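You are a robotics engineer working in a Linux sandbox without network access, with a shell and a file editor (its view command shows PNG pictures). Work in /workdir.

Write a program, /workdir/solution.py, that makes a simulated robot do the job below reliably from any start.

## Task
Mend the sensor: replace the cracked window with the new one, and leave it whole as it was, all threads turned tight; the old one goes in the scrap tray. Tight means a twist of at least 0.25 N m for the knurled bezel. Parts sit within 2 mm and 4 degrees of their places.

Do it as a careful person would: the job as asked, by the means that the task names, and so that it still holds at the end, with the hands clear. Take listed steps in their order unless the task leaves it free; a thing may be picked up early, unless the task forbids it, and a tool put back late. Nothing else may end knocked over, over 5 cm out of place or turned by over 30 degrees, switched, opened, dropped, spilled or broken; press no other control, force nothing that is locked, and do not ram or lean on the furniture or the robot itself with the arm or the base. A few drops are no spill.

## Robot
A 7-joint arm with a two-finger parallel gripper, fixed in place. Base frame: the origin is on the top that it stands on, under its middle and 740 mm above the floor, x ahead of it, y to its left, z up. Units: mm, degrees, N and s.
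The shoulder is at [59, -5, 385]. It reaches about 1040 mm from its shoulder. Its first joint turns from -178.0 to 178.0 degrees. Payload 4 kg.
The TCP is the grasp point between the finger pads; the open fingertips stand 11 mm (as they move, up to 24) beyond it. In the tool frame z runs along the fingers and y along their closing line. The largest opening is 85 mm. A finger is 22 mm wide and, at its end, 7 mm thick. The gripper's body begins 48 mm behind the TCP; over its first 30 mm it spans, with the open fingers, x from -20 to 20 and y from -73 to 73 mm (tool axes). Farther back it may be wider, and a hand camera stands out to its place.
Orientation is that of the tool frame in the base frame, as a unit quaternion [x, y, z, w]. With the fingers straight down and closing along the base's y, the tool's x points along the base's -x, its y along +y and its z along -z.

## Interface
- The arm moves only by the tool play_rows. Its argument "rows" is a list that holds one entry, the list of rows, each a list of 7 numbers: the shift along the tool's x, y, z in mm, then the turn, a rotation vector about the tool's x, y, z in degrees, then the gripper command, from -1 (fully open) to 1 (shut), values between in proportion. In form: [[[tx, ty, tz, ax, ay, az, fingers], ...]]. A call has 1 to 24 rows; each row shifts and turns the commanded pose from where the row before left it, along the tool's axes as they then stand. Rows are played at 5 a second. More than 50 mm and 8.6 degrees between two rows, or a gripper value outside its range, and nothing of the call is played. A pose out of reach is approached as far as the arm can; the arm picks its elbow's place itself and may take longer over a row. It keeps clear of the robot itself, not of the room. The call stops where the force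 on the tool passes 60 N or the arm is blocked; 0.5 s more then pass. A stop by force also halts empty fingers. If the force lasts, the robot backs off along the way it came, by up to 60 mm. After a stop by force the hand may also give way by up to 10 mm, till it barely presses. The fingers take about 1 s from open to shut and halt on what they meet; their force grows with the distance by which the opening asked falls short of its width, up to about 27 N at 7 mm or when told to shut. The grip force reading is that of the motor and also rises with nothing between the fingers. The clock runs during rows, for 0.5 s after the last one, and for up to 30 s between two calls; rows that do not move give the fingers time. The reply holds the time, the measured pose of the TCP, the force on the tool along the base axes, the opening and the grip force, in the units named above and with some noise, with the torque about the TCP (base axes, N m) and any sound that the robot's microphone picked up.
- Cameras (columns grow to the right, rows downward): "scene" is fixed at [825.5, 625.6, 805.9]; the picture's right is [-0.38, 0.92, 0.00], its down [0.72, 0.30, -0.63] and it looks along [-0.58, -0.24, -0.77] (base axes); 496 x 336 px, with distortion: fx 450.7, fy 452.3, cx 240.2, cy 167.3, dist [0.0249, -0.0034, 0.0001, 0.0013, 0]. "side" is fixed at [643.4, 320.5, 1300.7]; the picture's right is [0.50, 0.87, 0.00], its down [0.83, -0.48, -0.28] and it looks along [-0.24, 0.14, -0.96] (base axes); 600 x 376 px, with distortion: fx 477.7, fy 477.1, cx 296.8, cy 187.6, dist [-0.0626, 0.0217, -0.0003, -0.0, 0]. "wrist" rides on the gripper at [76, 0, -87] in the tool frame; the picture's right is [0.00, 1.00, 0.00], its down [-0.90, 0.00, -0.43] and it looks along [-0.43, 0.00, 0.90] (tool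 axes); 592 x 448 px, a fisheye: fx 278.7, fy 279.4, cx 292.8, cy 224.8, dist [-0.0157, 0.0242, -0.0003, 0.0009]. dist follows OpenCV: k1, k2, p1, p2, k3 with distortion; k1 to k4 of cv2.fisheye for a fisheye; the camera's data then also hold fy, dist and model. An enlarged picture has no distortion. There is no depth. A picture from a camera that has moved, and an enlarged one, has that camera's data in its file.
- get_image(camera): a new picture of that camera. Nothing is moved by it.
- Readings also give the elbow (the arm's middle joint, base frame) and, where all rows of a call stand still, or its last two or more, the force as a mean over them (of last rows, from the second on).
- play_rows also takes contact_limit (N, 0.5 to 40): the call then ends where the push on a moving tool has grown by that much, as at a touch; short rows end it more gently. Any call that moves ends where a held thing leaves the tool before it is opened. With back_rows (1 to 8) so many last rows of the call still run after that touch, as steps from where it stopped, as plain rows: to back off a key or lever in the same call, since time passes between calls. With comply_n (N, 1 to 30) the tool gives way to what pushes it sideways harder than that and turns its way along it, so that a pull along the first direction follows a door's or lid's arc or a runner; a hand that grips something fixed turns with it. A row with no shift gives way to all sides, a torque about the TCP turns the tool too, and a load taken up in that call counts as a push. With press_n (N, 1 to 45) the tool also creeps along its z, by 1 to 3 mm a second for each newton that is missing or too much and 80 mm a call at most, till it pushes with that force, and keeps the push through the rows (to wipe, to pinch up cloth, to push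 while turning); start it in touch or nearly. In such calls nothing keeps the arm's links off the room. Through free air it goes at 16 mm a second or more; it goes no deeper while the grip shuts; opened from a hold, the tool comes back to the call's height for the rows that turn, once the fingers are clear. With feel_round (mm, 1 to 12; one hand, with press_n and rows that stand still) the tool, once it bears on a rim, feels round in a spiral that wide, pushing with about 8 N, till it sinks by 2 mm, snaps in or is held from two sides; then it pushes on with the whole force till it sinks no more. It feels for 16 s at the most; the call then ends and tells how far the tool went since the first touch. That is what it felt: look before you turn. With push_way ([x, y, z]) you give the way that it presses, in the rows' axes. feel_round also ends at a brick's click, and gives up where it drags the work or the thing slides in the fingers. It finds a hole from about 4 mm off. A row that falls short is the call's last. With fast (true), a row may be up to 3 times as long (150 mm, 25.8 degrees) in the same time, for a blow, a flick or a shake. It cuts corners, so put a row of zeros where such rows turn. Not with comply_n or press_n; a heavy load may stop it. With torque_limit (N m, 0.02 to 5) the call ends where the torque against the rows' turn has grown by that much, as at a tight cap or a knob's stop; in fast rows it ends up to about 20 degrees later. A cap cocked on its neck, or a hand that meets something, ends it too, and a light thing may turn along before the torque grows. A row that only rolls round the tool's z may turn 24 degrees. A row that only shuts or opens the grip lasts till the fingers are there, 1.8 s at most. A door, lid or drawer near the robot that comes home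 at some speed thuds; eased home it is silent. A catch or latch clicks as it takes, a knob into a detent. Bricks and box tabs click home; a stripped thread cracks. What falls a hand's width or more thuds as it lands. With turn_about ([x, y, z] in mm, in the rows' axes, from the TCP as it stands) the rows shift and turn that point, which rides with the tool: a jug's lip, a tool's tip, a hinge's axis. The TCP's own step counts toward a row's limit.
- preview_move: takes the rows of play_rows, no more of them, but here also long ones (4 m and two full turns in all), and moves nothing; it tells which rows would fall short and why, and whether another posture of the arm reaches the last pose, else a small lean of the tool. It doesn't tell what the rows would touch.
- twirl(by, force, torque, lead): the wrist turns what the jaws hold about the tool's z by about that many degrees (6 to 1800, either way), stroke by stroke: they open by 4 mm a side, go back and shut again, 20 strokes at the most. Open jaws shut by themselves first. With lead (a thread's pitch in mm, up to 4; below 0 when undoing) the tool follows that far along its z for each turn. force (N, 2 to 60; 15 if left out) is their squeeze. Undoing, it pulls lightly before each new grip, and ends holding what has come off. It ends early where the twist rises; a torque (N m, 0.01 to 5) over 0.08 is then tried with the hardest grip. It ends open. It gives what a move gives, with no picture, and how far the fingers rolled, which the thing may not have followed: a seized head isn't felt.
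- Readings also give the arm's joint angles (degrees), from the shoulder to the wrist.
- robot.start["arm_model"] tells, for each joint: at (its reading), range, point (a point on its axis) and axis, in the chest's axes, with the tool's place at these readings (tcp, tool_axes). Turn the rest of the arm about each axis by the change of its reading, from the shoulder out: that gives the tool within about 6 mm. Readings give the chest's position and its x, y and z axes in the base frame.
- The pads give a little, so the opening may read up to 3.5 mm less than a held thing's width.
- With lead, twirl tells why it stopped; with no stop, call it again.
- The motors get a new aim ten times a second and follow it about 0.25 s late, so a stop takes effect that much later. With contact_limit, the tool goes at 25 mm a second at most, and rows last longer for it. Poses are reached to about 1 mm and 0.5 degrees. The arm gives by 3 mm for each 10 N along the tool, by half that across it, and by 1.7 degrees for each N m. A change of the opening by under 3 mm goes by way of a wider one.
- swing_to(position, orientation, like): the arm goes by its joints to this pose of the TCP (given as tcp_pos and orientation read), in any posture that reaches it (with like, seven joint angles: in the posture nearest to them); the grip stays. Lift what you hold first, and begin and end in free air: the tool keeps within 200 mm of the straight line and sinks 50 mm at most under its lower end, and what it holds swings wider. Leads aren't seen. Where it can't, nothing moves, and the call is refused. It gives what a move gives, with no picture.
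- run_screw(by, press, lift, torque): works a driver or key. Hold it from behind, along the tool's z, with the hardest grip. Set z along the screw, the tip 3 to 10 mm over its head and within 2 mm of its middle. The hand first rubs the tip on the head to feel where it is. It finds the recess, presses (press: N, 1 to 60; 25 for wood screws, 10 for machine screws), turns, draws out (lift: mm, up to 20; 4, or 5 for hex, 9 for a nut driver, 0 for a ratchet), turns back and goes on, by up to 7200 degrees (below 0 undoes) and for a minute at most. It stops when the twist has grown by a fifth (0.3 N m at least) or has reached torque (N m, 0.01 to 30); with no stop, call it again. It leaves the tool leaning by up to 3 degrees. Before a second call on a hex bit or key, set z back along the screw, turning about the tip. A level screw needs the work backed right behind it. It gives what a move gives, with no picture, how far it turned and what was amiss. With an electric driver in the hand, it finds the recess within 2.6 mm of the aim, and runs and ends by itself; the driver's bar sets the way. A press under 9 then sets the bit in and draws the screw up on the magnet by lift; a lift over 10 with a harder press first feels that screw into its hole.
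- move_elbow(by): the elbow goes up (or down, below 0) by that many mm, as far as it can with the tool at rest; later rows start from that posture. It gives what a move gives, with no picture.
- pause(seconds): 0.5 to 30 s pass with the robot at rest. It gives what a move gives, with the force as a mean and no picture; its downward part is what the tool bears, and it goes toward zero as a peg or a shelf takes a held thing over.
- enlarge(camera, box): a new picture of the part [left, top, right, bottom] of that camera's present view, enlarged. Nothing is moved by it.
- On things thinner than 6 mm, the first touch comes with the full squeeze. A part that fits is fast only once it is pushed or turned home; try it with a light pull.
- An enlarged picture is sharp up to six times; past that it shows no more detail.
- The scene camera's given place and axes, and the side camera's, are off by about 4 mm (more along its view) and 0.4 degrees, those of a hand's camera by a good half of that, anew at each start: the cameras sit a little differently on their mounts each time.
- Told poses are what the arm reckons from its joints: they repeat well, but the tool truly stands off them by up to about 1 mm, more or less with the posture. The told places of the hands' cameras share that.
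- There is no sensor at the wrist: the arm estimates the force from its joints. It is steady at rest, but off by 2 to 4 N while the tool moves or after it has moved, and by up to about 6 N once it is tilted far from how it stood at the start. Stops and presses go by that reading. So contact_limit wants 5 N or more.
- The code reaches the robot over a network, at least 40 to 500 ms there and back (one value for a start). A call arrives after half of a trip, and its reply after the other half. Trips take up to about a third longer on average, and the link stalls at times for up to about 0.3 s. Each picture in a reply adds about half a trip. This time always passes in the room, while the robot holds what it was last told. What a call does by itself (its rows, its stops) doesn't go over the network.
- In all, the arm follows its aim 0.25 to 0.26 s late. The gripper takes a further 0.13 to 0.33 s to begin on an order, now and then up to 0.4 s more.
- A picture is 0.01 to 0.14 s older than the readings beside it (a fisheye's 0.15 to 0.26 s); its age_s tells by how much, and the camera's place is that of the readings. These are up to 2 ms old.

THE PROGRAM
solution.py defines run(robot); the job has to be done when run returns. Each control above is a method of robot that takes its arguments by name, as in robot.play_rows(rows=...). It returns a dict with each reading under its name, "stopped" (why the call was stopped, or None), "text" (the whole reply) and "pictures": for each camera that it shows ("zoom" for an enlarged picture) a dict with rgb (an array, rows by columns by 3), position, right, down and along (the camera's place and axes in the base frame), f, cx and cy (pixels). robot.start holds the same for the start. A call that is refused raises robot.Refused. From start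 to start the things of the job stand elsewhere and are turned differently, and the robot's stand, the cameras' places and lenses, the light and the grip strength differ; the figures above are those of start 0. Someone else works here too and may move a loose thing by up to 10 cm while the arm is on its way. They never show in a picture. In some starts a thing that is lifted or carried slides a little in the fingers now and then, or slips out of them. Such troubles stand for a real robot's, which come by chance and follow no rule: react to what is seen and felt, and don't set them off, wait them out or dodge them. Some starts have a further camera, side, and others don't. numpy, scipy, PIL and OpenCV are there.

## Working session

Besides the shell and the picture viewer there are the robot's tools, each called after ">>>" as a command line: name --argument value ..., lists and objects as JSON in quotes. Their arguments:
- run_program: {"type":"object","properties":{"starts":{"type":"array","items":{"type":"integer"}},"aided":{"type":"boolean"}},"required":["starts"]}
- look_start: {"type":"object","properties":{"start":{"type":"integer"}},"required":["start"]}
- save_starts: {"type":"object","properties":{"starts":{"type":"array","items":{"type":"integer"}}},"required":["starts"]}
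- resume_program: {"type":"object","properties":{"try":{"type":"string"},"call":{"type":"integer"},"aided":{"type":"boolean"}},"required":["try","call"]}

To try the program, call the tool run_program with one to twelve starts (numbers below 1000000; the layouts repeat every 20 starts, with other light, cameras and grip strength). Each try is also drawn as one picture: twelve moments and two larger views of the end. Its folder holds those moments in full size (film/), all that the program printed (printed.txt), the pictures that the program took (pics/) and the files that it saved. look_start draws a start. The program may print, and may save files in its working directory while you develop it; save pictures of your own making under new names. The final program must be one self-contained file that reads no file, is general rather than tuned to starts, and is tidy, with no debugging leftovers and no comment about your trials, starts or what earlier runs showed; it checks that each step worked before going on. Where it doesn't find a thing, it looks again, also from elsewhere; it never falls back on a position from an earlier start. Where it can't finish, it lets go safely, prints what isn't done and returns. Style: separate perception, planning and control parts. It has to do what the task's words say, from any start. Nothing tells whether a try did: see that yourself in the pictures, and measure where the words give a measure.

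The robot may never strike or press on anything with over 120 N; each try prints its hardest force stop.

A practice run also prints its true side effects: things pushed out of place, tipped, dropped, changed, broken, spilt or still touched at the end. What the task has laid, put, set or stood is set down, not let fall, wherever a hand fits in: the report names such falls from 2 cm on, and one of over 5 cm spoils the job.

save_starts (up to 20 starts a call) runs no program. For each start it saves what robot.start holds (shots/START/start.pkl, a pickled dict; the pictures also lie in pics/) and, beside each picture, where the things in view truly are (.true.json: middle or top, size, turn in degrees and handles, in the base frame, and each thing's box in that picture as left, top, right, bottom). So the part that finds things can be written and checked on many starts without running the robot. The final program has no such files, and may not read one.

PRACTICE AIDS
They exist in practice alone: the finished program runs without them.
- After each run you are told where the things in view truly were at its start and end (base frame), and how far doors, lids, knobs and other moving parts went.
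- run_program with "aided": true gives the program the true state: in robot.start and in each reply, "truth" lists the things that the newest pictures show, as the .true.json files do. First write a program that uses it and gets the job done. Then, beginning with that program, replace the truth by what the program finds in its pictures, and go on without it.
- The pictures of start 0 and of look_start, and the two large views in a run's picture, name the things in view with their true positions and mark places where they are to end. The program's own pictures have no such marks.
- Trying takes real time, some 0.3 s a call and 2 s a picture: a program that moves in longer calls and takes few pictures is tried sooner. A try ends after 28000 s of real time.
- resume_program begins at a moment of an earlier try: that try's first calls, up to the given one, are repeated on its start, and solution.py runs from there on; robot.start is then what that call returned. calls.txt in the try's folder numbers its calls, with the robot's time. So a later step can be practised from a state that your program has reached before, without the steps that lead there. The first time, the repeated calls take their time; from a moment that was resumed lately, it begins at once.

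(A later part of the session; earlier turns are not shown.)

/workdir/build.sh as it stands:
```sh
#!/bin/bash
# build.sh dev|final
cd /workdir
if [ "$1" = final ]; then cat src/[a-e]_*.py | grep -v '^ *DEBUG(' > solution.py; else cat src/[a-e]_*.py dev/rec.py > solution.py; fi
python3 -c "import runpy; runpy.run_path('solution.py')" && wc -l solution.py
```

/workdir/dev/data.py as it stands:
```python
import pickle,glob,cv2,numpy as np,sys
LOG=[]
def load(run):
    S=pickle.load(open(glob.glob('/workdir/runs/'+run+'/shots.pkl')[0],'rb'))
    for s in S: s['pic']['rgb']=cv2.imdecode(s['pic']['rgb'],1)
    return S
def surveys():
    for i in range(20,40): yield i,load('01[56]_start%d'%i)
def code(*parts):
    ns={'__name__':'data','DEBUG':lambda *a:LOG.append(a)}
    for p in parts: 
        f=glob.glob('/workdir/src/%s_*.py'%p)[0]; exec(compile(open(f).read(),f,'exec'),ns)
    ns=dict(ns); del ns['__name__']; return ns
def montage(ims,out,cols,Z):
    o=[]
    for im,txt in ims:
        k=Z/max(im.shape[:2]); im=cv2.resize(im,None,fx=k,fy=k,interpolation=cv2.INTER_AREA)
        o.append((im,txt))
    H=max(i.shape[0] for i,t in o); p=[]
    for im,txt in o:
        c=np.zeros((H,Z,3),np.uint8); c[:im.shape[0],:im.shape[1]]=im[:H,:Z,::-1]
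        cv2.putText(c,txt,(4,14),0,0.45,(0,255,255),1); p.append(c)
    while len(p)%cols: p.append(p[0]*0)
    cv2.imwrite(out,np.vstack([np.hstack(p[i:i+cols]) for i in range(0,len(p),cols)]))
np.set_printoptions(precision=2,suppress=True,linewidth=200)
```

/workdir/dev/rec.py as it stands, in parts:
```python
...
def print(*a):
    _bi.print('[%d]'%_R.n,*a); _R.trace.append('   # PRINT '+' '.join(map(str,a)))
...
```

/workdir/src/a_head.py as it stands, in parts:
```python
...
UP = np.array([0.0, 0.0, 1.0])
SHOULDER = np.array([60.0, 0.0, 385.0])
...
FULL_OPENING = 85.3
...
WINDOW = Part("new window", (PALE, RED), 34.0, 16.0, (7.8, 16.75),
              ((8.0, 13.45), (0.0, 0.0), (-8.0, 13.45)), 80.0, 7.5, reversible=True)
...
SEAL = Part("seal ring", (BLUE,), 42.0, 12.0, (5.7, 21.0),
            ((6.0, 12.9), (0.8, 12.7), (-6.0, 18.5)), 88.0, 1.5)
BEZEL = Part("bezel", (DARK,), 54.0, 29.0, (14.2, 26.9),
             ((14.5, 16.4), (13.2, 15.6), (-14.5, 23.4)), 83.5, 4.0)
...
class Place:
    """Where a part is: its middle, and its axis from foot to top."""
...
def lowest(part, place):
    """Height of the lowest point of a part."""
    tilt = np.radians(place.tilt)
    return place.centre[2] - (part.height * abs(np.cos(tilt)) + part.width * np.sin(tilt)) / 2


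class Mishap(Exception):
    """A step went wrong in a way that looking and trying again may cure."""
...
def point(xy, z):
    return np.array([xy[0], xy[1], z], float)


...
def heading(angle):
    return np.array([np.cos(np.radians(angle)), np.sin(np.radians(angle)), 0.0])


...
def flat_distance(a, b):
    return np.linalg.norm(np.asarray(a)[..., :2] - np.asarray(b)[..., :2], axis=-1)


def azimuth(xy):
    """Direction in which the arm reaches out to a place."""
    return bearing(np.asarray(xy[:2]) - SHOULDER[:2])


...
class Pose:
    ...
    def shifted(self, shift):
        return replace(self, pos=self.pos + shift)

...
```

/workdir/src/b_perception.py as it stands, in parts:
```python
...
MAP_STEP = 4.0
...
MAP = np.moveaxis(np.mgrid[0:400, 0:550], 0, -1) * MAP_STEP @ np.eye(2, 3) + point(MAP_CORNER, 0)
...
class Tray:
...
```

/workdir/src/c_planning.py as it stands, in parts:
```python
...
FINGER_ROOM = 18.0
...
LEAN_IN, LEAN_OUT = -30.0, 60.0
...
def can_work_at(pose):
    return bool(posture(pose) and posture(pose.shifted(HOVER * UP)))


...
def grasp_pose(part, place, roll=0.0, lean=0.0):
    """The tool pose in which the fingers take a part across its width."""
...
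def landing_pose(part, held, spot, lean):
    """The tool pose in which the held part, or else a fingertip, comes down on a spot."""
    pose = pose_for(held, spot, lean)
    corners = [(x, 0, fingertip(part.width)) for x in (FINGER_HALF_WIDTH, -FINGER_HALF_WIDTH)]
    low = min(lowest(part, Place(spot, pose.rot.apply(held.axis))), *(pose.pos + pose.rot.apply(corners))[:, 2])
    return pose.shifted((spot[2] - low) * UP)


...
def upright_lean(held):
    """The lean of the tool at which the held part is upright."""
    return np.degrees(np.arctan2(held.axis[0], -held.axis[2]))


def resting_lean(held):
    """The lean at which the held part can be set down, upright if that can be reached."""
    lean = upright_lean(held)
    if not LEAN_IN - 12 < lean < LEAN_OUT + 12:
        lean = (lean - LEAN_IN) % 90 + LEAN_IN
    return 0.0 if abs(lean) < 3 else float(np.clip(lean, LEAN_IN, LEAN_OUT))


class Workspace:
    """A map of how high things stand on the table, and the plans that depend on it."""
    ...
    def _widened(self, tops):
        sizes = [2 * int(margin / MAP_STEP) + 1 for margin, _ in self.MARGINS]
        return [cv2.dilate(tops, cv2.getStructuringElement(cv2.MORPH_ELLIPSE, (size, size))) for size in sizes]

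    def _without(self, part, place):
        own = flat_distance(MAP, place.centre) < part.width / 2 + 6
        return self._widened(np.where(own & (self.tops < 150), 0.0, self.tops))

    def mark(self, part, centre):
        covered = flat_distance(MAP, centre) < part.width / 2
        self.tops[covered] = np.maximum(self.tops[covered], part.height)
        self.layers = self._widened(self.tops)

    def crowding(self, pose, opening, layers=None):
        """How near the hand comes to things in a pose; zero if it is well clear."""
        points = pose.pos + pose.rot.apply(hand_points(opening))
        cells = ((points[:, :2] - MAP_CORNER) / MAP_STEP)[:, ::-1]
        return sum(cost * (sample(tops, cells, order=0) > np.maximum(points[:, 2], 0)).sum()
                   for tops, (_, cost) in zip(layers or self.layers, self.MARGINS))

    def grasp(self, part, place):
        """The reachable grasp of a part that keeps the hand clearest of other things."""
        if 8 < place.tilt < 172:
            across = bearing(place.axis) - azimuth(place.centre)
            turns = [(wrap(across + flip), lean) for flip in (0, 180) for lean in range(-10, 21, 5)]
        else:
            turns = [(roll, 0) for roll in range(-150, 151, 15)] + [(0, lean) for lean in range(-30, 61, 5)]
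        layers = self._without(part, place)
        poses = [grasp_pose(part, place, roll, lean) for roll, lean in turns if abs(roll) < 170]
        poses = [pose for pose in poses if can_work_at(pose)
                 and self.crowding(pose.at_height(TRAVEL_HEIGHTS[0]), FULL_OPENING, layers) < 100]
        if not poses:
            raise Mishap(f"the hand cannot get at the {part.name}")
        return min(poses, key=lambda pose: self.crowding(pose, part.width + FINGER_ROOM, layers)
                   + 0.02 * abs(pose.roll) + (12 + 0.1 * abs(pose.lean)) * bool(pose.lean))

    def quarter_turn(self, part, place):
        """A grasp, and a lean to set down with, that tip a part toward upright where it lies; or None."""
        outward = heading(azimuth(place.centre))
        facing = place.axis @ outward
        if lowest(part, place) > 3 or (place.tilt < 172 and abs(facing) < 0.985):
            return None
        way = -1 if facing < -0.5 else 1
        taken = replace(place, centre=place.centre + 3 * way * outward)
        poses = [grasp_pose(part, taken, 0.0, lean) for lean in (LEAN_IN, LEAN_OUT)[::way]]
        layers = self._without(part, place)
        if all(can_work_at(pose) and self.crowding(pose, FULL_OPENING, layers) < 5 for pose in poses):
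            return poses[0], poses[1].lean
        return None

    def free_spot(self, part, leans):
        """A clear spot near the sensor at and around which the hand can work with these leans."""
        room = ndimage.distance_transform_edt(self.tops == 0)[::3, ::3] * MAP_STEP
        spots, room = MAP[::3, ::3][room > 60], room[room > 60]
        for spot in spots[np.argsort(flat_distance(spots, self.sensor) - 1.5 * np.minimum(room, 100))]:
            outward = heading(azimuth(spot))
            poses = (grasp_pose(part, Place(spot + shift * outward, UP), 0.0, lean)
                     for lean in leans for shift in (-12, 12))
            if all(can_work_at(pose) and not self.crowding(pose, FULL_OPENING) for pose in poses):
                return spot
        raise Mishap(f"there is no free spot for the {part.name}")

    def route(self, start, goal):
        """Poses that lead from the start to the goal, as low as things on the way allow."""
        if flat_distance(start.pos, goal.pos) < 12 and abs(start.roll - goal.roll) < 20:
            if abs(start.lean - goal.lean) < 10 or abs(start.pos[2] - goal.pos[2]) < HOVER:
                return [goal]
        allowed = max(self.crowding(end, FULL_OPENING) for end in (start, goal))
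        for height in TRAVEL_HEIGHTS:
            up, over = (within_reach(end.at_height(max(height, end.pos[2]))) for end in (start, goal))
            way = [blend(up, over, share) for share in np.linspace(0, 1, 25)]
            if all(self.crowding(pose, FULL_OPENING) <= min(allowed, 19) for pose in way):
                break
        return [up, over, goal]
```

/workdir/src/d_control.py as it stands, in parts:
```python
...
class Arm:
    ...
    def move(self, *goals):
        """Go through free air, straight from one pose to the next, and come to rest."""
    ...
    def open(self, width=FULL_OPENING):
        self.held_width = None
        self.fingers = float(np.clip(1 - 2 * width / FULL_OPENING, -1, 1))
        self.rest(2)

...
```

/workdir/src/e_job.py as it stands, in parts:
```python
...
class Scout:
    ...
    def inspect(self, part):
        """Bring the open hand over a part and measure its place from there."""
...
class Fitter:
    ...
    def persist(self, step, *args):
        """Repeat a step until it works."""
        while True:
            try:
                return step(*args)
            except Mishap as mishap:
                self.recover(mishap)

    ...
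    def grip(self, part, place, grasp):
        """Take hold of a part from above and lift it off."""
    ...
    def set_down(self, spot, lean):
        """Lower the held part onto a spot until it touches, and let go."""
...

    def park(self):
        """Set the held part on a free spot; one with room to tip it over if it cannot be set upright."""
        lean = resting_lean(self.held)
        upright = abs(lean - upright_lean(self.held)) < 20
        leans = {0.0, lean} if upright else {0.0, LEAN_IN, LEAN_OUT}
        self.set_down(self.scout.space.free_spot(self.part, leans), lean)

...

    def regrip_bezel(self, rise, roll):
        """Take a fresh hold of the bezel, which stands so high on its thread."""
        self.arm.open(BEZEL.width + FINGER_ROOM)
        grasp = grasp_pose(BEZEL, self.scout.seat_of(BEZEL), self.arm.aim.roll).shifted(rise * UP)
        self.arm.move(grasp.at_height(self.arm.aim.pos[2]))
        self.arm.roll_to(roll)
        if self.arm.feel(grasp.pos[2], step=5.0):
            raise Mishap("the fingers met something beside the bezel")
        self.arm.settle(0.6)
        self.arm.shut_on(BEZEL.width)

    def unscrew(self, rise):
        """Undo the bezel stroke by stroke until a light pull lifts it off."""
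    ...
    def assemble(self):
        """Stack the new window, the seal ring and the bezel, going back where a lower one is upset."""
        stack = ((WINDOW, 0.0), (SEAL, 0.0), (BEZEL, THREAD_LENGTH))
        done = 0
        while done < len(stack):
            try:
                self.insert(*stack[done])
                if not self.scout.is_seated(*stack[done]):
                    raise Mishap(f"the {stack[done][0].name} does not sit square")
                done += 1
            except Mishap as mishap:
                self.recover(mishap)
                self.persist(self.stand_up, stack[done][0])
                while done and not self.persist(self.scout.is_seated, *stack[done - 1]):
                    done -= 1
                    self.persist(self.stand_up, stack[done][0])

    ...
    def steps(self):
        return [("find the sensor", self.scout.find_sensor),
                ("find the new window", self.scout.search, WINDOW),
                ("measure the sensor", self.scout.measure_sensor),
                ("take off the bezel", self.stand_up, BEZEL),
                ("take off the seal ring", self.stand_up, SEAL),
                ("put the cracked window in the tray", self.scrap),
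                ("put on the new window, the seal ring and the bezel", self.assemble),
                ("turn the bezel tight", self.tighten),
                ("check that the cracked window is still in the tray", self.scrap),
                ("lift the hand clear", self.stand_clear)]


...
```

View /workdir/dev/t.png

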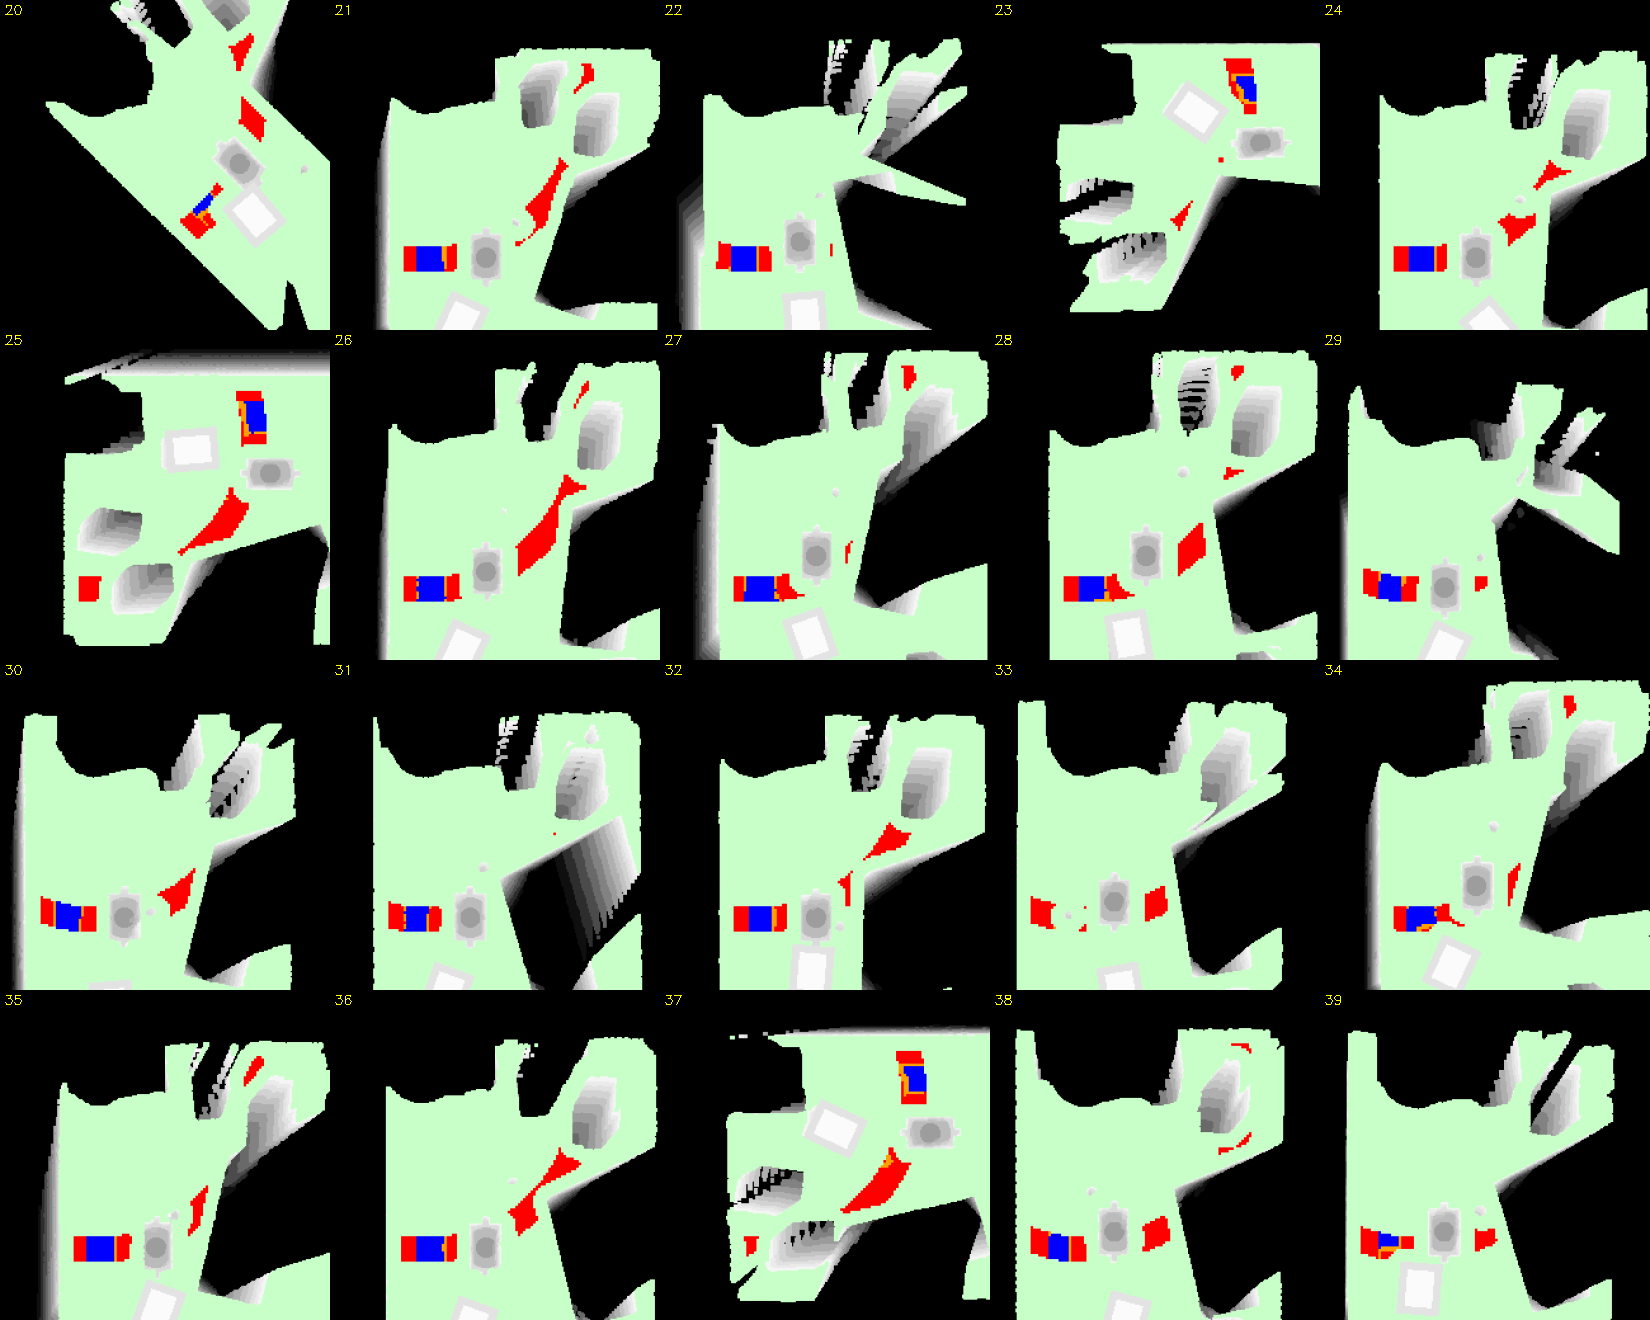

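```bash
cd /workdir && python3 - <<'E'
p='src/c_planning.py'; s=open(p).read()
old=s[s.index("    def free_spot(self, part, leans):"):s.index("    def route(self, start, goal):")]
new='''    def free_spot(self, part, leans):
        """A clear spot, at best between the sensor and the base, where the hand can work with these leans."""
        room = ndimage.distance_transform_edt(self.tops == 0)[::3, ::3] * MAP_STEP
        spots, room = MAP[::3, ::3][room > 55], room[room > 55]
        best = self.sensor - 170 * heading(azimuth(self.sensor))
        for spot in spots[np.argsort(flat_distance(spots, best) - 1.5 * np.minimum(room, 100))]:
            outward = heading(azimuth(spot))
            poses = (grasp_pose(part, Place(spot + shift * outward, UP), 0.0, lean)
                     for lean in leans for shift in (-10, 10))
            if all(can_work_at(pose) and not self.crowding(pose, part.width + FINGER_ROOM) for pose in poses):
                return spot
        raise Mishap(f"there is no free spot for the {part.name}")

'''
s=s.replace(old,new)
s=s.replace("""        if all(can_work_at(pose) and self.crowding(pose, FULL_OPENING, layers) < 5 for pose in poses):
""","""        opening = part.width + FINGER_ROOM
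        if all(can_work_at(pose) and self.crowding(pose, opening, layers) < 5 for pose in poses):
""")
open(p,'w').write(s)

p='src/e_job.py'; s=open(p).read()
old=s[s.index("    def park(self):"):s.index("    def regrip_bezel(self, rise, roll):")]
new='''    def park(self, for_tipping=False):
        """Set the held part on a free spot; if wanted, on one with room to tip it upright afterwards."""
        lean = resting_lean(self.held)
        upright = abs(lean - upright_lean(self.held)) < 20
        leans = (LEAN_OUT, LEAN_IN, 0.0) if for_tipping and not upright else (lean, 0.0)
        self.set_down(self.scout.space.free_spot(self.part, leans), lean)

    def pick_up(self, part, place):
        """Lift a part from wherever it is."""
        if part is BEZEL and place.tilt < 8 and flat_distance(place.centre, self.scout.sensor) < 3:
            self.unscrew(place.centre[2] - part.seat)
        else:
            self.grip(part, place, self.scout.space.grasp(part, place))

    def take_off(self, part):
        """See to it that a part is off the sensor and lies on the table."""
        for _ in range(3):
            place = self.scout.inspect(part)
            if lowest(part, place) < 2.5:
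                return
            self.pick_up(part, place)
            self.park()
        raise Mishap(f"the {part.name} did not stay on the table")

    def stand_up(self, part):
        """Get a part to stand upright on the table, within a plain grasp; give its place and that grasp."""
        for _ in range(6):
            place = self.scout.inspect(part)
            grasp = self.scout.space.grasp(part, place)
            if place.tilt < 8 and lowest(part, place) < 2.5 and not grasp.lean:
                return place, grasp
            turn = self.scout.space.quarter_turn(part, place)
            if turn:
                self.tip_over(part, place, *turn)
            else:
                self.pick_up(part, place)
                self.park(for_tipping=True)
        raise Mishap(f"the {part.name} would not stand upright")

    def tip_over(self, part, place, grasp, lean):
        """Lift a part with one lean of the hand and put it back with another."""
        spot = point(place.centre, 0.0)
        self.grip(part, place, grasp)
        self.arm.move(grasp.shifted(30 * UP), landing_pose(part, self.held, spot, lean).shifted(40 * UP))
        self.set_down(spot, lean)

'''
s=s.replace(old,new)
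s=s.replace('''                self.persist(self.stand_up, stack[done][0])
                while''','''                self.persist(self.take_off, stack[done][0])
                while''').replace('''                    self.persist(self.stand_up, stack[done][0])''','''                    self.persist(self.take_off, stack[done][0])''')
s=s.replace('self.stand_up, BEZEL','self.take_off, BEZEL').replace('self.stand_up, SEAL','self.take_off, SEAL')
open(p,'w').write(s)
E
cd dev && cat > t8.py <<'E'
from data import *
import time
globals().update(code('a','b','c'))
M=pickle.load(open('maps.pkl','rb'))
for i,(tops,S,tc,ty,N) in M.items():
    t0=time.time(); sp=Workspace(tops,S,Tray(tc,ty)); out=[i]
    for part,leans in ((BEZEL,(0.,)),(SEAL,(0.,))):
        p=sp.free_spot(part,leans); sp.mark(part,p); out+=[(p-S)[:2].astype(int),int(flat_distance(p,SHOULDER))]
    sp.tops[flat_distance(MAP,N)<30]=0; sp.layers=sp._widened(sp.tops)
    for part in (WINDOW,BEZEL):
        try: p=sp.free_spot(part,(60,-30,0)); out+=[(p-S)[:2].astype(int),int(flat_distance(p,SHOULDER))]
        except Mishap: out+=['none']
    print(*out,'%.1fs'%(time.time()-t0))
E
python3 t8.py; cd .. && ./build.sh dev
```

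```text
20 [ -70 -173] 306 [-166 -101] 353 none none 0.9s
21 [-174  -66] 339 [ -78 -150] 413 [  30 -150] 521 [  30 -150] 521 0.2s
22 [-184  -52] 270 [-100 -148] 340 [  56 -148] 496 [  44 -148] 484 0.1s
23 [  66 -258] 351 [-198  -54] 500 none none 0.9s
24 [-174  -66] 339 [ -78 -150] 413 [  30 -138] 522 [  30 -138] 522 0.2s
25 [  78 -162] 440 [-138  -78] 472 [-222  -30] 528 [-222  -30] 528 0.2s
26 [-160  -78] 301 [ -52 -138] 391 [  56 -138] 498 [  56 -138] 498 0.2s
27 [-158  -66] 263 [-122 -186] 268 [ 106 -138] 498 [  94 -138] 486 0.2s
28 [-158  -66] 263 [-122 -186] 268 [ 106 -186] 496 [  94 -162] 484 0.2s
29 [-186  -38] 308 [-102 -134] 390 [  18 -146] 511 [  18 -146] 511 0.2s
30 [-186  -50] 306 [-174   70] 354 [   6 -146] 499 [  -6 -146] 487 0.2s
31 [-174  -64] 325 [-270   20] 272 [   6 -148] 496 [  -6 -148] 484 0.1s
32 [-162  -66] 350 [-198   54] 380 [   6 -150] 497 [  -6 -150] 485 0.1s
33 [-172  -38] 272 [-172   82] 318 [  56 -146] 499 [  44 -146] 487 0.2s
34 [-158  -66] 263 [-122 -186] 268 [ 106 -198] 496 [  94 -186] 484 0.2s
35 [-174  -66] 339 [ -78 -150] 413 [  30 -126] 523 [  30 -138] 522 0.2s
36 [-174  -66] 339 [ -78 -150] 413 [  30 -138] 522 [  30 -138] 522 0.2s
37 [-114 -138] 412 [  18 -162] 415 [-138  -30] 520 [-150  -18] 532 0.1s
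38 [-196   22] 268 [-184 -170] 268 [  56 -146] 499 [  44 -146] 487 0.2s
39 [-184  -26] 263 [-124 -134] 319 none [  32 -194] 483 0.7s
1398 solution.py
```

```bash
cd /workdir && python3 - <<'E'
p='src/c_planning.py'; s=open(p).read()
old=s[s.index("    def free_spot(self, part, leans):"):s.index("    def route(self, start, goal):")]
new='''    def free_spot(self, part, leans):
        """A clear spot, at best between the sensor and the base, where the hand can work with these leans."""
        room = ndimage.distance_transform_edt(self.tops == 0)[::2, ::2] * MAP_STEP
        spots, room = MAP[::2, ::2][room > 50], room[room > 50]
        best = self.sensor - 170 * heading(azimuth(self.sensor))
        spots = spots[np.argsort(flat_distance(spots, best) - 1.5 * np.minimum(room, 80))]
        for layers in (self.layers, self.layers[:-1]):
            for spot in spots:
                outward = heading(azimuth(spot))
                poses = (grasp_pose(part, Place(spot + shift * outward, UP), 0.0, lean)
                         for lean in leans for shift in (-10, 10))
                if all(self.is_open(part, pose, layers) for pose in poses):
                    return spot
        raise Mishap(f"there is no free spot for the {part.name}")

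'''
s=s.replace(old,new)
s=s.replace("""        layers = self._without(part, place)
        opening = part.width + FINGER_ROOM
        if all(can_work_at(pose) and self.crowding(pose, opening, layers) < 5 for pose in poses):
""","""        layers = self._without(part, place)[:1]
        if all(self.is_open(part, pose, layers) for pose in poses):
""")
s=s.replace('''    def grasp(self, part, place):
''','''    def is_open(self, part, pose, layers):
        """Whether the hand can take or leave a part in this pose."""
        return can_work_at(pose) and not self.crowding(pose, part.width + FINGER_ROOM, layers)

    def grasp(self, part, place):
''')
open(p,'w').write(s)
E
cd dev; python3 t8.py; cd .. && ./build.sh dev
```

```text
20 [ -66 -161] 318 [-170 -153] 300 [ 174 -129] 490 [ 166 -129] 484 2.2s
21 [-162  -58] 353 [-162 -162] 329 [  -2 -130] 491 [ -10 -146] 482 0.2s
22 [-168  -48] 287 [-160 -152] 280 [  56 -144] 496 [  48 -144] 488 0.3s
23 [  46 -250] 347 [-130  -26] 524 [-210  -58] 498 [-218  -74] 484 1.1s
24 [-162  -58] 353 [-162 -162] 329 [  -2 -130] 491 [ -10 -138] 482 0.2s
25 [  62 -154] 440 [-122  -90] 460 [-218  -58] 499 [-218  -66] 491 0.2s
26 [-160  -66] 306 [-160 -170] 280 [  48 -130] 491 [  40 -138] 482 0.3s
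27 [-150  -82] 263 [ -54 -130] 341 [  98 -130] 491 [  90 -138] 482 0.3s
28 [-150  -82] 263 [-198   14] 280 [  98 -130] 491 [  90 -138] 482 0.3s
29 [-170  -30] 325 [-170 -134] 323 [  -2 -142] 490 [ -10 -142] 482 0.2s
30 [-170  -30] 325 [-170 -134] 323 [  -2 -142] 490 [ -10 -142] 482 0.2s
31 [-162  -56] 338 [-250    0] 277 [   6 -136] 496 [  -2 -144] 488 0.2s
32 [-162  -58] 353 [-162 -162] 329 [  -2 -138] 490 [ -10 -146] 482 0.2s
33 [-168  -38] 276 [-168   66] 313 [  48 -150] 491 [  40 -150] 483 0.3s
34 [-150  -82] 263 [ -54 -130] 341 [ 106 -170] 496 [  90 -146] 482 0.3s
35 [-162  -58] 353 [-162 -162] 329 [  -2 -130] 491 [ -10 -138] 482 0.2s
36 [-162  -58] 353 [-162 -162] 329 [  -2 -130] 491 [ -10 -146] 482 0.2s
37 [ -90 -138] 413 [  30 -154] 427 [-130  -42] 508 [-138  -42] 508 0.1s
38 [-192    2] 264 [-184 -150] 262 [  48 -150] 491 [  40 -150] 483 0.3s
39 [-168  -38] 276 [-168   66] 313 [  40 -198] 492 [  32 -190] 482 0.3s
1403 solution.py
```

>>> run_program --starts '[21]' --aided true

```text
start 21: the program ran to its end; ended at 464 s after 247 calls; force stops 0; side effects: none; picture: runs/017_start21/film.png
truly, at the start (base frame, mm): new window middle [446.0, 279.0, 8.0], turned -138.0 degrees; seal ring middle [550.0, 190.0, 88.0], turned 0.0 degrees; knurled bezel middle [550.0, 190.0, 83.0], turned 0.0 degrees; cracked window middle [550.0, 190.0, 80.0], turned 0.0 degrees; scrap tray inside top [763.0, 105.0, 4.0], turned -24.0 degrees
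truly, at the end (base frame, mm): new window middle [550.0, 190.0, 80.0], turned -107.0 degrees; seal ring middle [550.0, 189.0, 88.0], turned 75.0 degrees; knurled bezel middle [550.0, 190.0, 83.0], turned -112.0 degrees; cracked window middle [761.0, 104.0, 12.0], turned 83.0 degrees; scrap tray inside top [763.0, 105.0, 4.0], turned -24.0 degrees; scrap tray middle [763.0, 105.0, 14.0], turned -24.0 degrees; wipe carton middle [1020.0, 350.0, 30.0], turned -8.0 degrees
[131] Trying again, as the seal ring has shifted in the fingers.
[247] The window is replaced, the bezel is tight and the old window lies in the tray.
```

```bash
cd /workdir; grep '^   #' runs/017_start21/trace.txt | cut -c1-170
```

```text
   # fit sensor [551.94 190.85  80.07] [0.03 0.01 1.  ] 0.75 0.92
   # DONE find the sensor | new [446, 279, 8]/-138/0 seal[550, 190, 88]/0/0 knur[550, 190, 83]/0/0 crac[550, 190, 80]/0/0 scra[763, 105, 14]/-24/0
   # fit new window [443.14 280.32   2.82] [-0.   -0.02 -1.  ] 0.89 0.81
   # DONE find the new window | new [446, 279, 8]/-138/0 seal[550, 190, 88]/0/0 knur[550, 190, 83]/0/0 crac[550, 190, 80]/0/0 scra[763, 105, 14]/-24/0
   # fit sensor [552.73 189.21  79.92] [ 0.02 -0.01  1.  ] 0.89 0.92
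   # fit sensor [552.48 189.55  80.29] [ 0. -0.  1.] 0.86 0.97
   # fit sensor [546.55 186.75  79.68] [-0.03  0.01  1.  ] 0.86 0.89
   # fit sensor [548.21 192.33  80.49] [0.01 0.01 1.  ] 0.85 0.86
   # CAL [549.08 189.54  83.5 ] [ 2.88 -1.72 -3.34] 0.48
   # DONE measure the sensor | new [446, 279, 8]/-138/0 seal[550, 190, 88]/0/0 knur[550, 190, 83]/0/0 crac[550, 190, 80]/0/0 scra[763, 105, 14]/-24/0
   # fit bezel [549.37 189.67  83.13] [-0.02 -0.    1.  ] 0.74 0.72
   # fit bezel [386.46 131.23  53.38] [-0.02 -0.01  1.  ] 0.8 0.94
   # DOWN bezel [-1.53 -0.11 10.52] [-0.02  0.   -1.  ] True -0.24
   # fit bezel [387.08 131.47  14.32] [-0.03 -0.    1.  ] 0.74 0.97
   # DONE take off the bezel | new [446, 279, 8]/-138/0 seal[549, 189, 88]/-1/0 knur[388, 132, 15]/-83/0 crac[550, 190, 80]/0/0 scra[763, 105, 14]/-24/0
   # fit seal ring [549.51 188.37  89.27] [-0.    0.01  1.  ] 0.81 1.0
   # fit seal ring [394.77  27.48  44.86] [ 0.01 -0.    1.  ] 0.89 1.0
   # DOWN seal ring [-0.95  0.14 17.84] [ 0.01  0.   -1.  ] True -0.12
   # fit seal ring [395.15  27.28   6.09] [-0.    0.01  1.  ] 0.92 1.0
   # DONE take off the seal ring | new [446, 279, 8]/-138/0 seal[395, 28, 6]/43/0 knur[388, 132, 15]/-83/0 crac[550, 190, 80]/0/0 scra[763, 105, 14]/-24/0
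   # fit cracked window [548.18 189.09  78.58] [-0.02 -0.07 -1.  ] 0.74 0.97
   # fit cracked window [752.01 103.19  55.44] [-0.87 -0.13 -0.47] 0.45 0.72
   # DOWN cracked window [ 0.14  0.   23.92] [-0.05 -0.04 -1.  ] True -2.46
   # fit cracked window [760.4  104.11  12.47] [-0.01 -0.01  1.  ] 0.76 0.83
   # DONE put the cracked window in the tray | new [446, 279, 8]/-138/0 seal[395, 28, 6]/43/0 knur[388, 132, 15]/-83/0 crac[761, 104, 12]/83/0 scra[763, 105, 14]/-24/0
   # fit new window [445.71 278.87   7.9 ] [-0.01 -0.   -1.  ] 0.75 0.83
   # fit new window [548.94 189.26 104.05] [ 0.02 -0.    1.  ] 0.75 0.78
   # INSERT new window [ 0.55 -0.05 22.35] [ 0.02  0.01 -1.  ] True 0.25
   # fit new window [549.37 189.56  80.7 ] [ 0.03 -0.02 -1.  ] 0.77 0.89
   # SEATED new window [0.29 0.02 0.7 ] 2.32 | new [550, 190, 80]/-107/0 seal[395, 28, 6]/43/0 knur[388, 132, 15]/-83/0 crac[761, 104, 12]/83/0 scra[763, 105, 14]/-24/0
   # fit seal ring [335.83  53.54   5.75] [ 0.   -0.01  1.  ] 0.63 0.75
   # fit seal ring [336.34  53.42   6.06] [0.   0.01 1.  ] 0.86 1.0
   # fit seal ring [547.71 189.43 114.74] [0.02 0.   1.  ] 0.82 1.0
   # PRINT Trying again, as the seal ring has shifted in the fingers.
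   # fit seal ring [283.5  139.43  47.06] [0.01 0.01 1.  ] 0.91 1.0
   # DOWN seal ring [-1.63 -0.45 14.63] [ 0.01  0.   -1.  ] True 0.33
   # fit seal ring [284.5  139.41   6.22] [-0. -0.  1.] 0.92 1.0
   # fit new window [548.4  189.1   79.26] [-0.01  0.01  1.  ] 0.82 0.89
   # SEATED new window [-0.68 -0.43 -0.74] 0.64 | new [550, 190, 80]/-107/0 seal[285, 140, 6]/85/0 knur[388, 132, 15]/-83/0 crac[761, 104, 12]/83/0 scra[763, 105, 14]/-24
   # fit seal ring [284.53 139.36   5.99] [-0. -0.  1.] 0.91 1.0
   # fit seal ring [548.2  189.6  111.73] [0.01 0.   1.  ] 0.85 1.0
   # INSERT seal ring [-0.36 -0.19 17.47] [ 0.01  0.   -1.  ] True 0.03
   # fit seal ring [550.04 189.11  88.7 ] [0.   0.01 1.  ] 0.92 1.0
   # SEATED seal ring [ 0.96 -0.43  0.7 ] 0.33 | new [550, 190, 80]/-107/0 seal[550, 189, 88]/75/0 knur[388, 132, 15]/-83/0 crac[761, 104, 12]/83/0 scra[763, 105, 14]/-24
   # fit bezel [386.72 131.82  14.3 ] [-0.03 -0.01  1.  ] 0.74 0.97
   # fit bezel [549.63 190.04 124.54] [-0.02 -0.    1.  ] 0.81 0.94
   # INSERT bezel [-0.09 -0.1  10.96] [-0.02 -0.   -1.  ] True -0.16
   # fit bezel [549.45 189.65  87.91] [-0.02  0.    1.  ] 0.85 0.89
   # SEATED bezel [ 0.38  0.12 -0.09] 1.27 | new [550, 190, 80]/-107/0 seal[550, 189, 88]/75/0 knur[550, 190, 88]/-84/0 crac[761, 104, 12]/83/0 scra[763, 105, 14]/-24/0
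   # DONE put on the new window, the seal ring and the bezel | new [550, 190, 80]/-107/0 seal[550, 189, 88]/75/0 knur[550, 190, 88]/-84/0 crac[761, 104, 12]/83/0 scra[763
   # fit bezel [549.49 189.85  88.12] [-0.02 -0.    1.  ] 0.85 0.89
   # RUN False -142.0 3.32
   # RUN False -142.0 2.13
   # RUN False -142.0 0.95
   # RUN True -117.02 0.0
   # TWIST 0.45 True 25.85 [-0.17, -0.86, -0.44]
   # fit sensor [549.41 189.79  83.31] [-0.03  0.    1.  ] 0.82 0.97
   # SEATED sensor [ 0.33  0.25 -0.19] 1.57 | new [550, 190, 80]/-107/0 seal[550, 189, 88]/75/0 knur[550, 190, 83]/-112/0 crac[761, 104, 12]/83/0 scra[763, 105, 14]/-24/0
   # DONE turn the bezel tight | new [550, 190, 80]/-107/0 seal[550, 189, 88]/75/0 knur[550, 190, 83]/-112/0 crac[761, 104, 12]/83/0 scra[763, 105, 14]/-24/0
   # fit cracked window [760.86 103.96  11.35] [ 0.06 -0.   -1.  ] 1.0 1.0
   # DONE check that the cracked window is still in the tray | new [550, 190, 80]/-107/0 seal[550, 189, 88]/75/0 knur[550, 190, 83]/-112/0 crac[761, 104, 12]/83/0 scra[76
   # DONE lift the hand clear | new [550, 190, 80]/-107/0 seal[550, 189, 88]/75/0 knur[550, 190, 83]/-112/0 crac[761, 104, 12]/83/0 scra[763, 105, 14]/-24/0
   # PRINT The window is replaced, the bezel is tight and the old window lies in the tray.
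```

View /workdir/runs/017_start21/film.png

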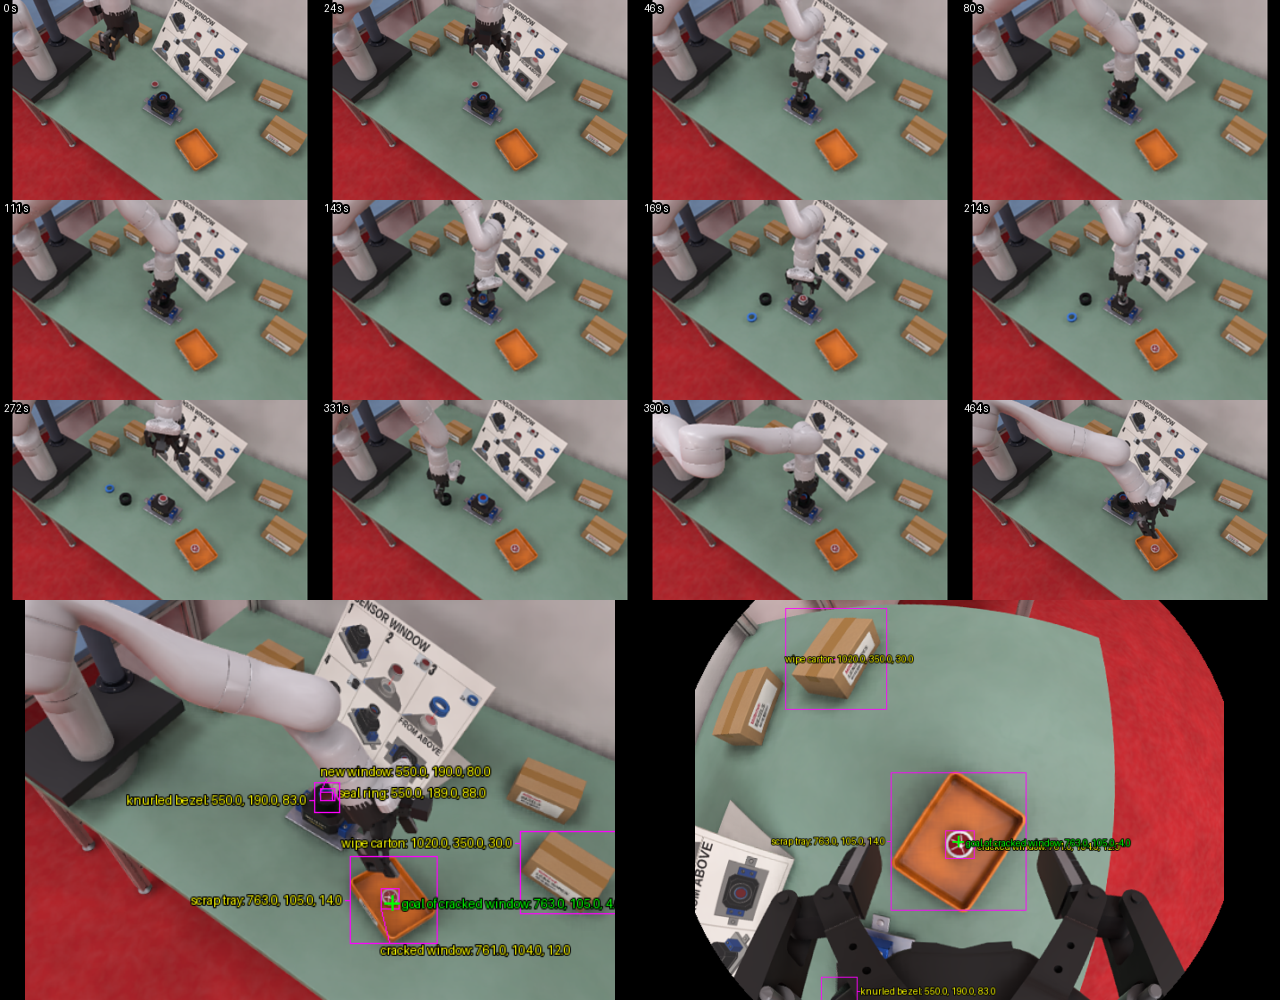

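```bash
cd /workdir && cat > dev/tr.sh <<'E'
#!/bin/bash
# tr.sh run from to [width]
awk -v a=$2 -v b=$3 '/^[0-9]/{n=$1} n>=a&&n<=b' /workdir/runs/$1/trace.txt | sed -E 's/ (new |seal|knur|crac|scra)\[.*//; s/^([0-9]+) [a-z_>]*>([a-z_]+>[a-z_]+) /\1 \2 /; s/, /,/g' | cut -c1-${4:-170}
E
chmod +x dev/tr.sh; dev/tr.sh 017_start21 120 133; dev/tr.sh 017_start21 0 250 | grep -o '^[0-9]* \|j\[[^]]*\]' | paste -sd' ' | grep -o '[0-9]*  j\[[^]]*\]' | awk 'NR%5==0' | paste -sd' '; dev/tr.sh 017_start21 218 247
```

```text
120 open>rest t231.3 [395.0,26.9,73.4] F[-0.8,0.1,0.3] T-0.01 w59.9/0.0 j[8,42,5,128,-23,9,22] 
121 sight>close PIC 29 wrist
   # fit seal ring [335.83  53.54   5.75] [ 0.   -0.01  1.  ] 0.63 0.75
122 travel>move t235.1 [335.6,53.6,73.4] F[-0.9,0.9,1.3] T0.04 w59.9/0.1 j[10,42,0,138,-30,0,16] 
123 sight>close PIC 30 wrist
   # fit seal ring [336.34  53.42   6.06] [0.   0.01 1.  ] 0.86 1.0
124 travel>move t236.9 [336.8,53.2,73.3] F[-1.9,-0.2,0.6] T0.1 w59.9/0.0 j[10,42,0,138,-30,0,16] 
125 open>rest t237.9 [336.7,53.3,73.3] F[-1.7,-0.2,0.5] T0.08 w59.9/0.1 j[10,42,0,138,-30,0,16] 
126 grip>feel t240.6 [336.9,53.4,23.3] F[-0.4,-0.6,1.9] T0.2 w59.9/0.1 j[5,52,-6,137,-29,-10,15] 
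127 shut_on>rest t242.4 [336.9,53.3,23.5] F[-0.9,-0.7,1.7] T-0.01 w41.9/41.7 j[5,52,-6,137,-29,-10,15] 
128 lift_off>feel t243.8 [336.6,53.1,33.2] F[-0.5,-0.3,-1.0] T-0.1 w41.9/41.6 j[6,50,-5,137,-29,-9,15] 
129 travel>move t249.3 [549.1,189.0,129.3] F[-0.8,0.3,1.9] T-0.1 w41.9/41.6 j[30,47,15,90,-16,43,13] 
130 travel>move t250.1 [549.4,189.3,129.6] F[-0.8,0.2,1.6] T-0.07 w41.9/41.0 j[30,47,15,90,-16,43,13] 
131 in_hand>close PIC 31 wrist
   # fit seal ring [547.71 189.43 114.74] [0.02 0.   1.  ] 0.82 1.0
   # PRINT Trying again,as the seal ring has shifted in the fingers.
132 let_go>move t252.2 [549.1,189.8,154.2] F[-1.2,0.3,-0.5] T0.19 w41.9/41.3 j[30,45,16,89,-15,47,13] 
133 travel>move t257.6 [285.1,139.9,61.7] F[-0.2,0.2,0.9] T-0.07 w41.9/40.8 j[29,44,-2,141,-18,-6,19] 
6  j[32,33,19,74,-11,74,-81] 17  j[-11,53,-76,72,51,90,54] 24  j[22,49,2,89,-2,42,2] 32  j[39,48,30,89,-30,49,24] 37  j[10,52,-17,89,21,40,125] 42  j[7,53,-23,89,28,42,119] 47  j[54,66,63,91,-65,64,-94] 52  j[55,69,67,91,-68,68,-92] 57  j[25,44,5,125,-20,10,20] 63  j[26,43,6,125,-20,12,20] 70  j[38,52,29,90,-33,46,-33] 76  j[5,51,0,127,-24,1,25] 83  j[43,49,38,90,-36,52,-60] 88  j[14,68,20,40,-20,70,7] 95  j[13,76,18,40,-20,61,8] 103  j[49,50,20,101,-28,33,-20] 109  j[29,49,14,90,-16,42,13] 114  j[29,50,13,90,-16,40,13] 120  j[8,42,5,128,-23,9,22] 127  j[5,52,-6,137,-29,-10,15] 133  j[29,44,-2,141,-18,-6,19] 139  j[46,36,45,76,-25,77,-69] 146  j[-10,49,-70,73,45,86,57] 157  j[39,42,10,141,64,-7,-64] 162  j[0,52,-37,88,38,51,-29] 168  j[0,55,-36,89,40,49,-30] 173  j[0,53,-37,88,38,51,-29] 180  j[6,45,-21,124,53,19,-51] 185  j[0,53,-37,88,39,51,-30] 191  j[0,54,-37,88,40,50,-30] 197  j[0,53,-37,88,38,50,-29] 203  j[-11,71,-66,88,69,67,93] 208  j[-11,73,-67,88,71,69,93] 213  j[-11,73,-67,88,71,68,93] 218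  j[-11,73,-68,88,71,69,93] 223  j[32,52,18,90,-22,40,-123] 228  j[-11,73,-68,88,72,69,92] 233  j[7,54,-22,89,27,41,-136] 238  j[-10,70,-63,88,68,65,-21] 246  j[-17,70,-48,88,110,34,-80]
218 regrip_bezel>roll_to t406.3 [549.1,189.3,94.7] F[-2.7,0.3,0.9] T0.15 w72.4/0.0 j[-11,73,-68,88,71,69,93] 
219 regrip_bezel>feel t407.1 [549.1,189.4,94.9] F[-3.1,0.4,0.9] T0.06 w72.4/0.1 j[-11,73,-67,88,71,69,92] 
220 shut_on>rest t408.9 [549.2,190.2,95.7] F[-0.4,2.6,0.8] T0.01 w53.6/40.9 j[-11,73,-67,88,71,69,92] 
221 tighten>move t409.9 [549.2,190.2,95.7] F[1.6,4.8,0.8] T-0.12 w53.6/41.0 j[-11,73,-67,88,71,69,92] 
222 tighten>roll_to t415.9 [549.9,189.6,94.0] F[1.3,3.9,0.2] T-0.05 w53.6/40.9 j[32,52,18,90,-22,41,-123] 
   # RUN False -142.0 0.95
223 open>rest t417.9 [549.9,189.6,94.0] F[-1.5,-0.1,-0.2] T0.05 w71.6/0.0 j[32,52,18,90,-22,40,-123] 
224 regrip_bezel>move t419.0 [549.8,189.6,94.0] F[-1.4,-0.1,-0.1] T-0.07 w71.6/0.1 j[32,52,18,90,-22,40,-123] 
225 regrip_bezel>roll_to t424.0 [549.7,189.9,93.9] F[-0.5,-1.8,-0.4] T0.12 w72.0/0.0 j[-11,74,-68,88,72,70,92] 
226 regrip_bezel>feel t424.8 [549.6,189.5,93.6] F[-0.4,-1.9,0.0] T0.12 w71.6/0.1 j[-11,74,-68,88,72,69,92] 
227 shut_on>rest t426.6 [549.6,190.0,94.7] F[2.2,2.7,0.9] T0.02 w54.0/41.5 j[-11,73,-68,88,72,69,92] 
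228 tighten>move t427.6 [549.6,190.0,94.6] F[1.3,0.2,2.8] T0.04 w54.0/41.4 j[-11,73,-68,88,72,69,92] 
229 tighten>roll_to t433.1 [550.1,190.3,93.7] F[0.6,1.3,2.7] T0.16 w54.0/42.1 j[-7,65,-53,88,59,57,-15] 
230 tighten>roll_to t438.5 [550.1,190.0,92.9] F[3.9,4.3,-1.0] T-0.16 w54.0/41.3 j[4,55,-28,89,34,43,-118] 
231 tighten>roll_to t440.3 [550.0,188.3,92.7] F[0.1,-0.3,1.4] T-0.64 w53.6/41.5 j[7,53,-22,89,27,41,-138] ['stopped in row 7: the torque grew by the amount asked; the com
   # RUN True -117.02 0.0
232 open>rest t441.9 [550.1,189.9,92.6] F[-0.8,-0.3,-0.9] T0.12 w71.6/0.1 j[7,54,-22,89,27,41,-136] 
233 regrip_bezel>move t442.9 [549.4,190.8,92.5] F[-1.5,-1.2,0.1] T0.14 w71.6/0.1 j[7,54,-22,89,27,41,-136] 
234 regrip_bezel>roll_to t446.1 [548.5,190.5,92.8] F[-1.6,0.4,0.7] T-0.2 w71.6/0.1 j[-10,71,-63,88,68,65,-21] 
235 regrip_bezel>feel t446.9 [548.5,190.6,92.9] F[-1.5,0.4,0.5] T-0.08 w71.6/0.2 j[-10,71,-63,88,68,65,-21] 
236 settle>rest t447.7 [549.4,189.8,93.1] F[-1.8,0.0,0.5] T-0.19 w71.6/0.1 j[-10,71,-63,88,68,65,-21] 
237 shut_on>rest t449.5 [549.7,189.6,93.3] F[-0.5,-1.9,0.6] T-0.35 w54.0/41.3 j[-10,70,-63,88,68,65,-21] 
238 bears_twist>roll_to t450.8 [549.9,189.8,93.3] F[-1.9,-1.1,0.9] T-0.44 w54.0/41.5 j[-10,70,-63,88,68,65,-21] ['stopped in row 4: the torque grew by the amount asked; t
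   # TWIST 0.45 True 25.85 [-0.17,-0.86,-0.44]
239 open>rest t451.8 [549.8,189.9,93.2] F[-1.2,-1.0,1.4] T-0.1 w84.8/0.2 j[-10,70,-63,88,68,65,-21] 
240 tighten>move t453.0 [549.3,189.6,128.2] F[-3.2,-0.2,-0.6] T0.11 w84.8/0.0 j[-11,68,-65,88,65,68,-19] 
241 travel>move t455.4 [549.0,189.4,127.7] F[-2.1,0.1,0.0] T0.08 w84.8/0.0 j[-9,65,-61,88,61,65,-43] 
242 measure>close PIC 47 wrist
   # fit sensor [549.41 189.79  83.31] [-0.03  0.    1.  ] 0.82 0.97
   # SEATED sensor [ 0.33  0.25 -0.19] 1.57 |
   # DONE turn the bezel tight |
243 travel>move t459.7 [751.5,105.5,80.3] F[-1.2,-2.0,2.2] T0.3 w84.8/0.0 j[-17,71,-48,88,110,34,-80] 
244 sight>close PIC 48 wrist
   # fit cracked window [760.86 103.96  11.35] [ 0.06 -0.   -1.  ] 1.0 1.0
245 see_tray>wide PIC 49 wrist
   # DONE check that the cracked window is still in the tray |
246 open>rest t461.7 [751.5,105.3,80.5] F[-0.9,-1.7,2.0] T0.24 w84.8/0.0 j[-17,70,-48,88,110,34,-80] 
247 travel>move t463.5 [750.9,105.0,199.3] F[-3.0,-1.0,-0.2] T0.13 w84.8/0.0 j[-20,59,-54,88,89,37,-63] 
   # DONE lift the hand clear |
   # PRINT The window is replaced,the bezel is tight and the old window lies in the tray.
```

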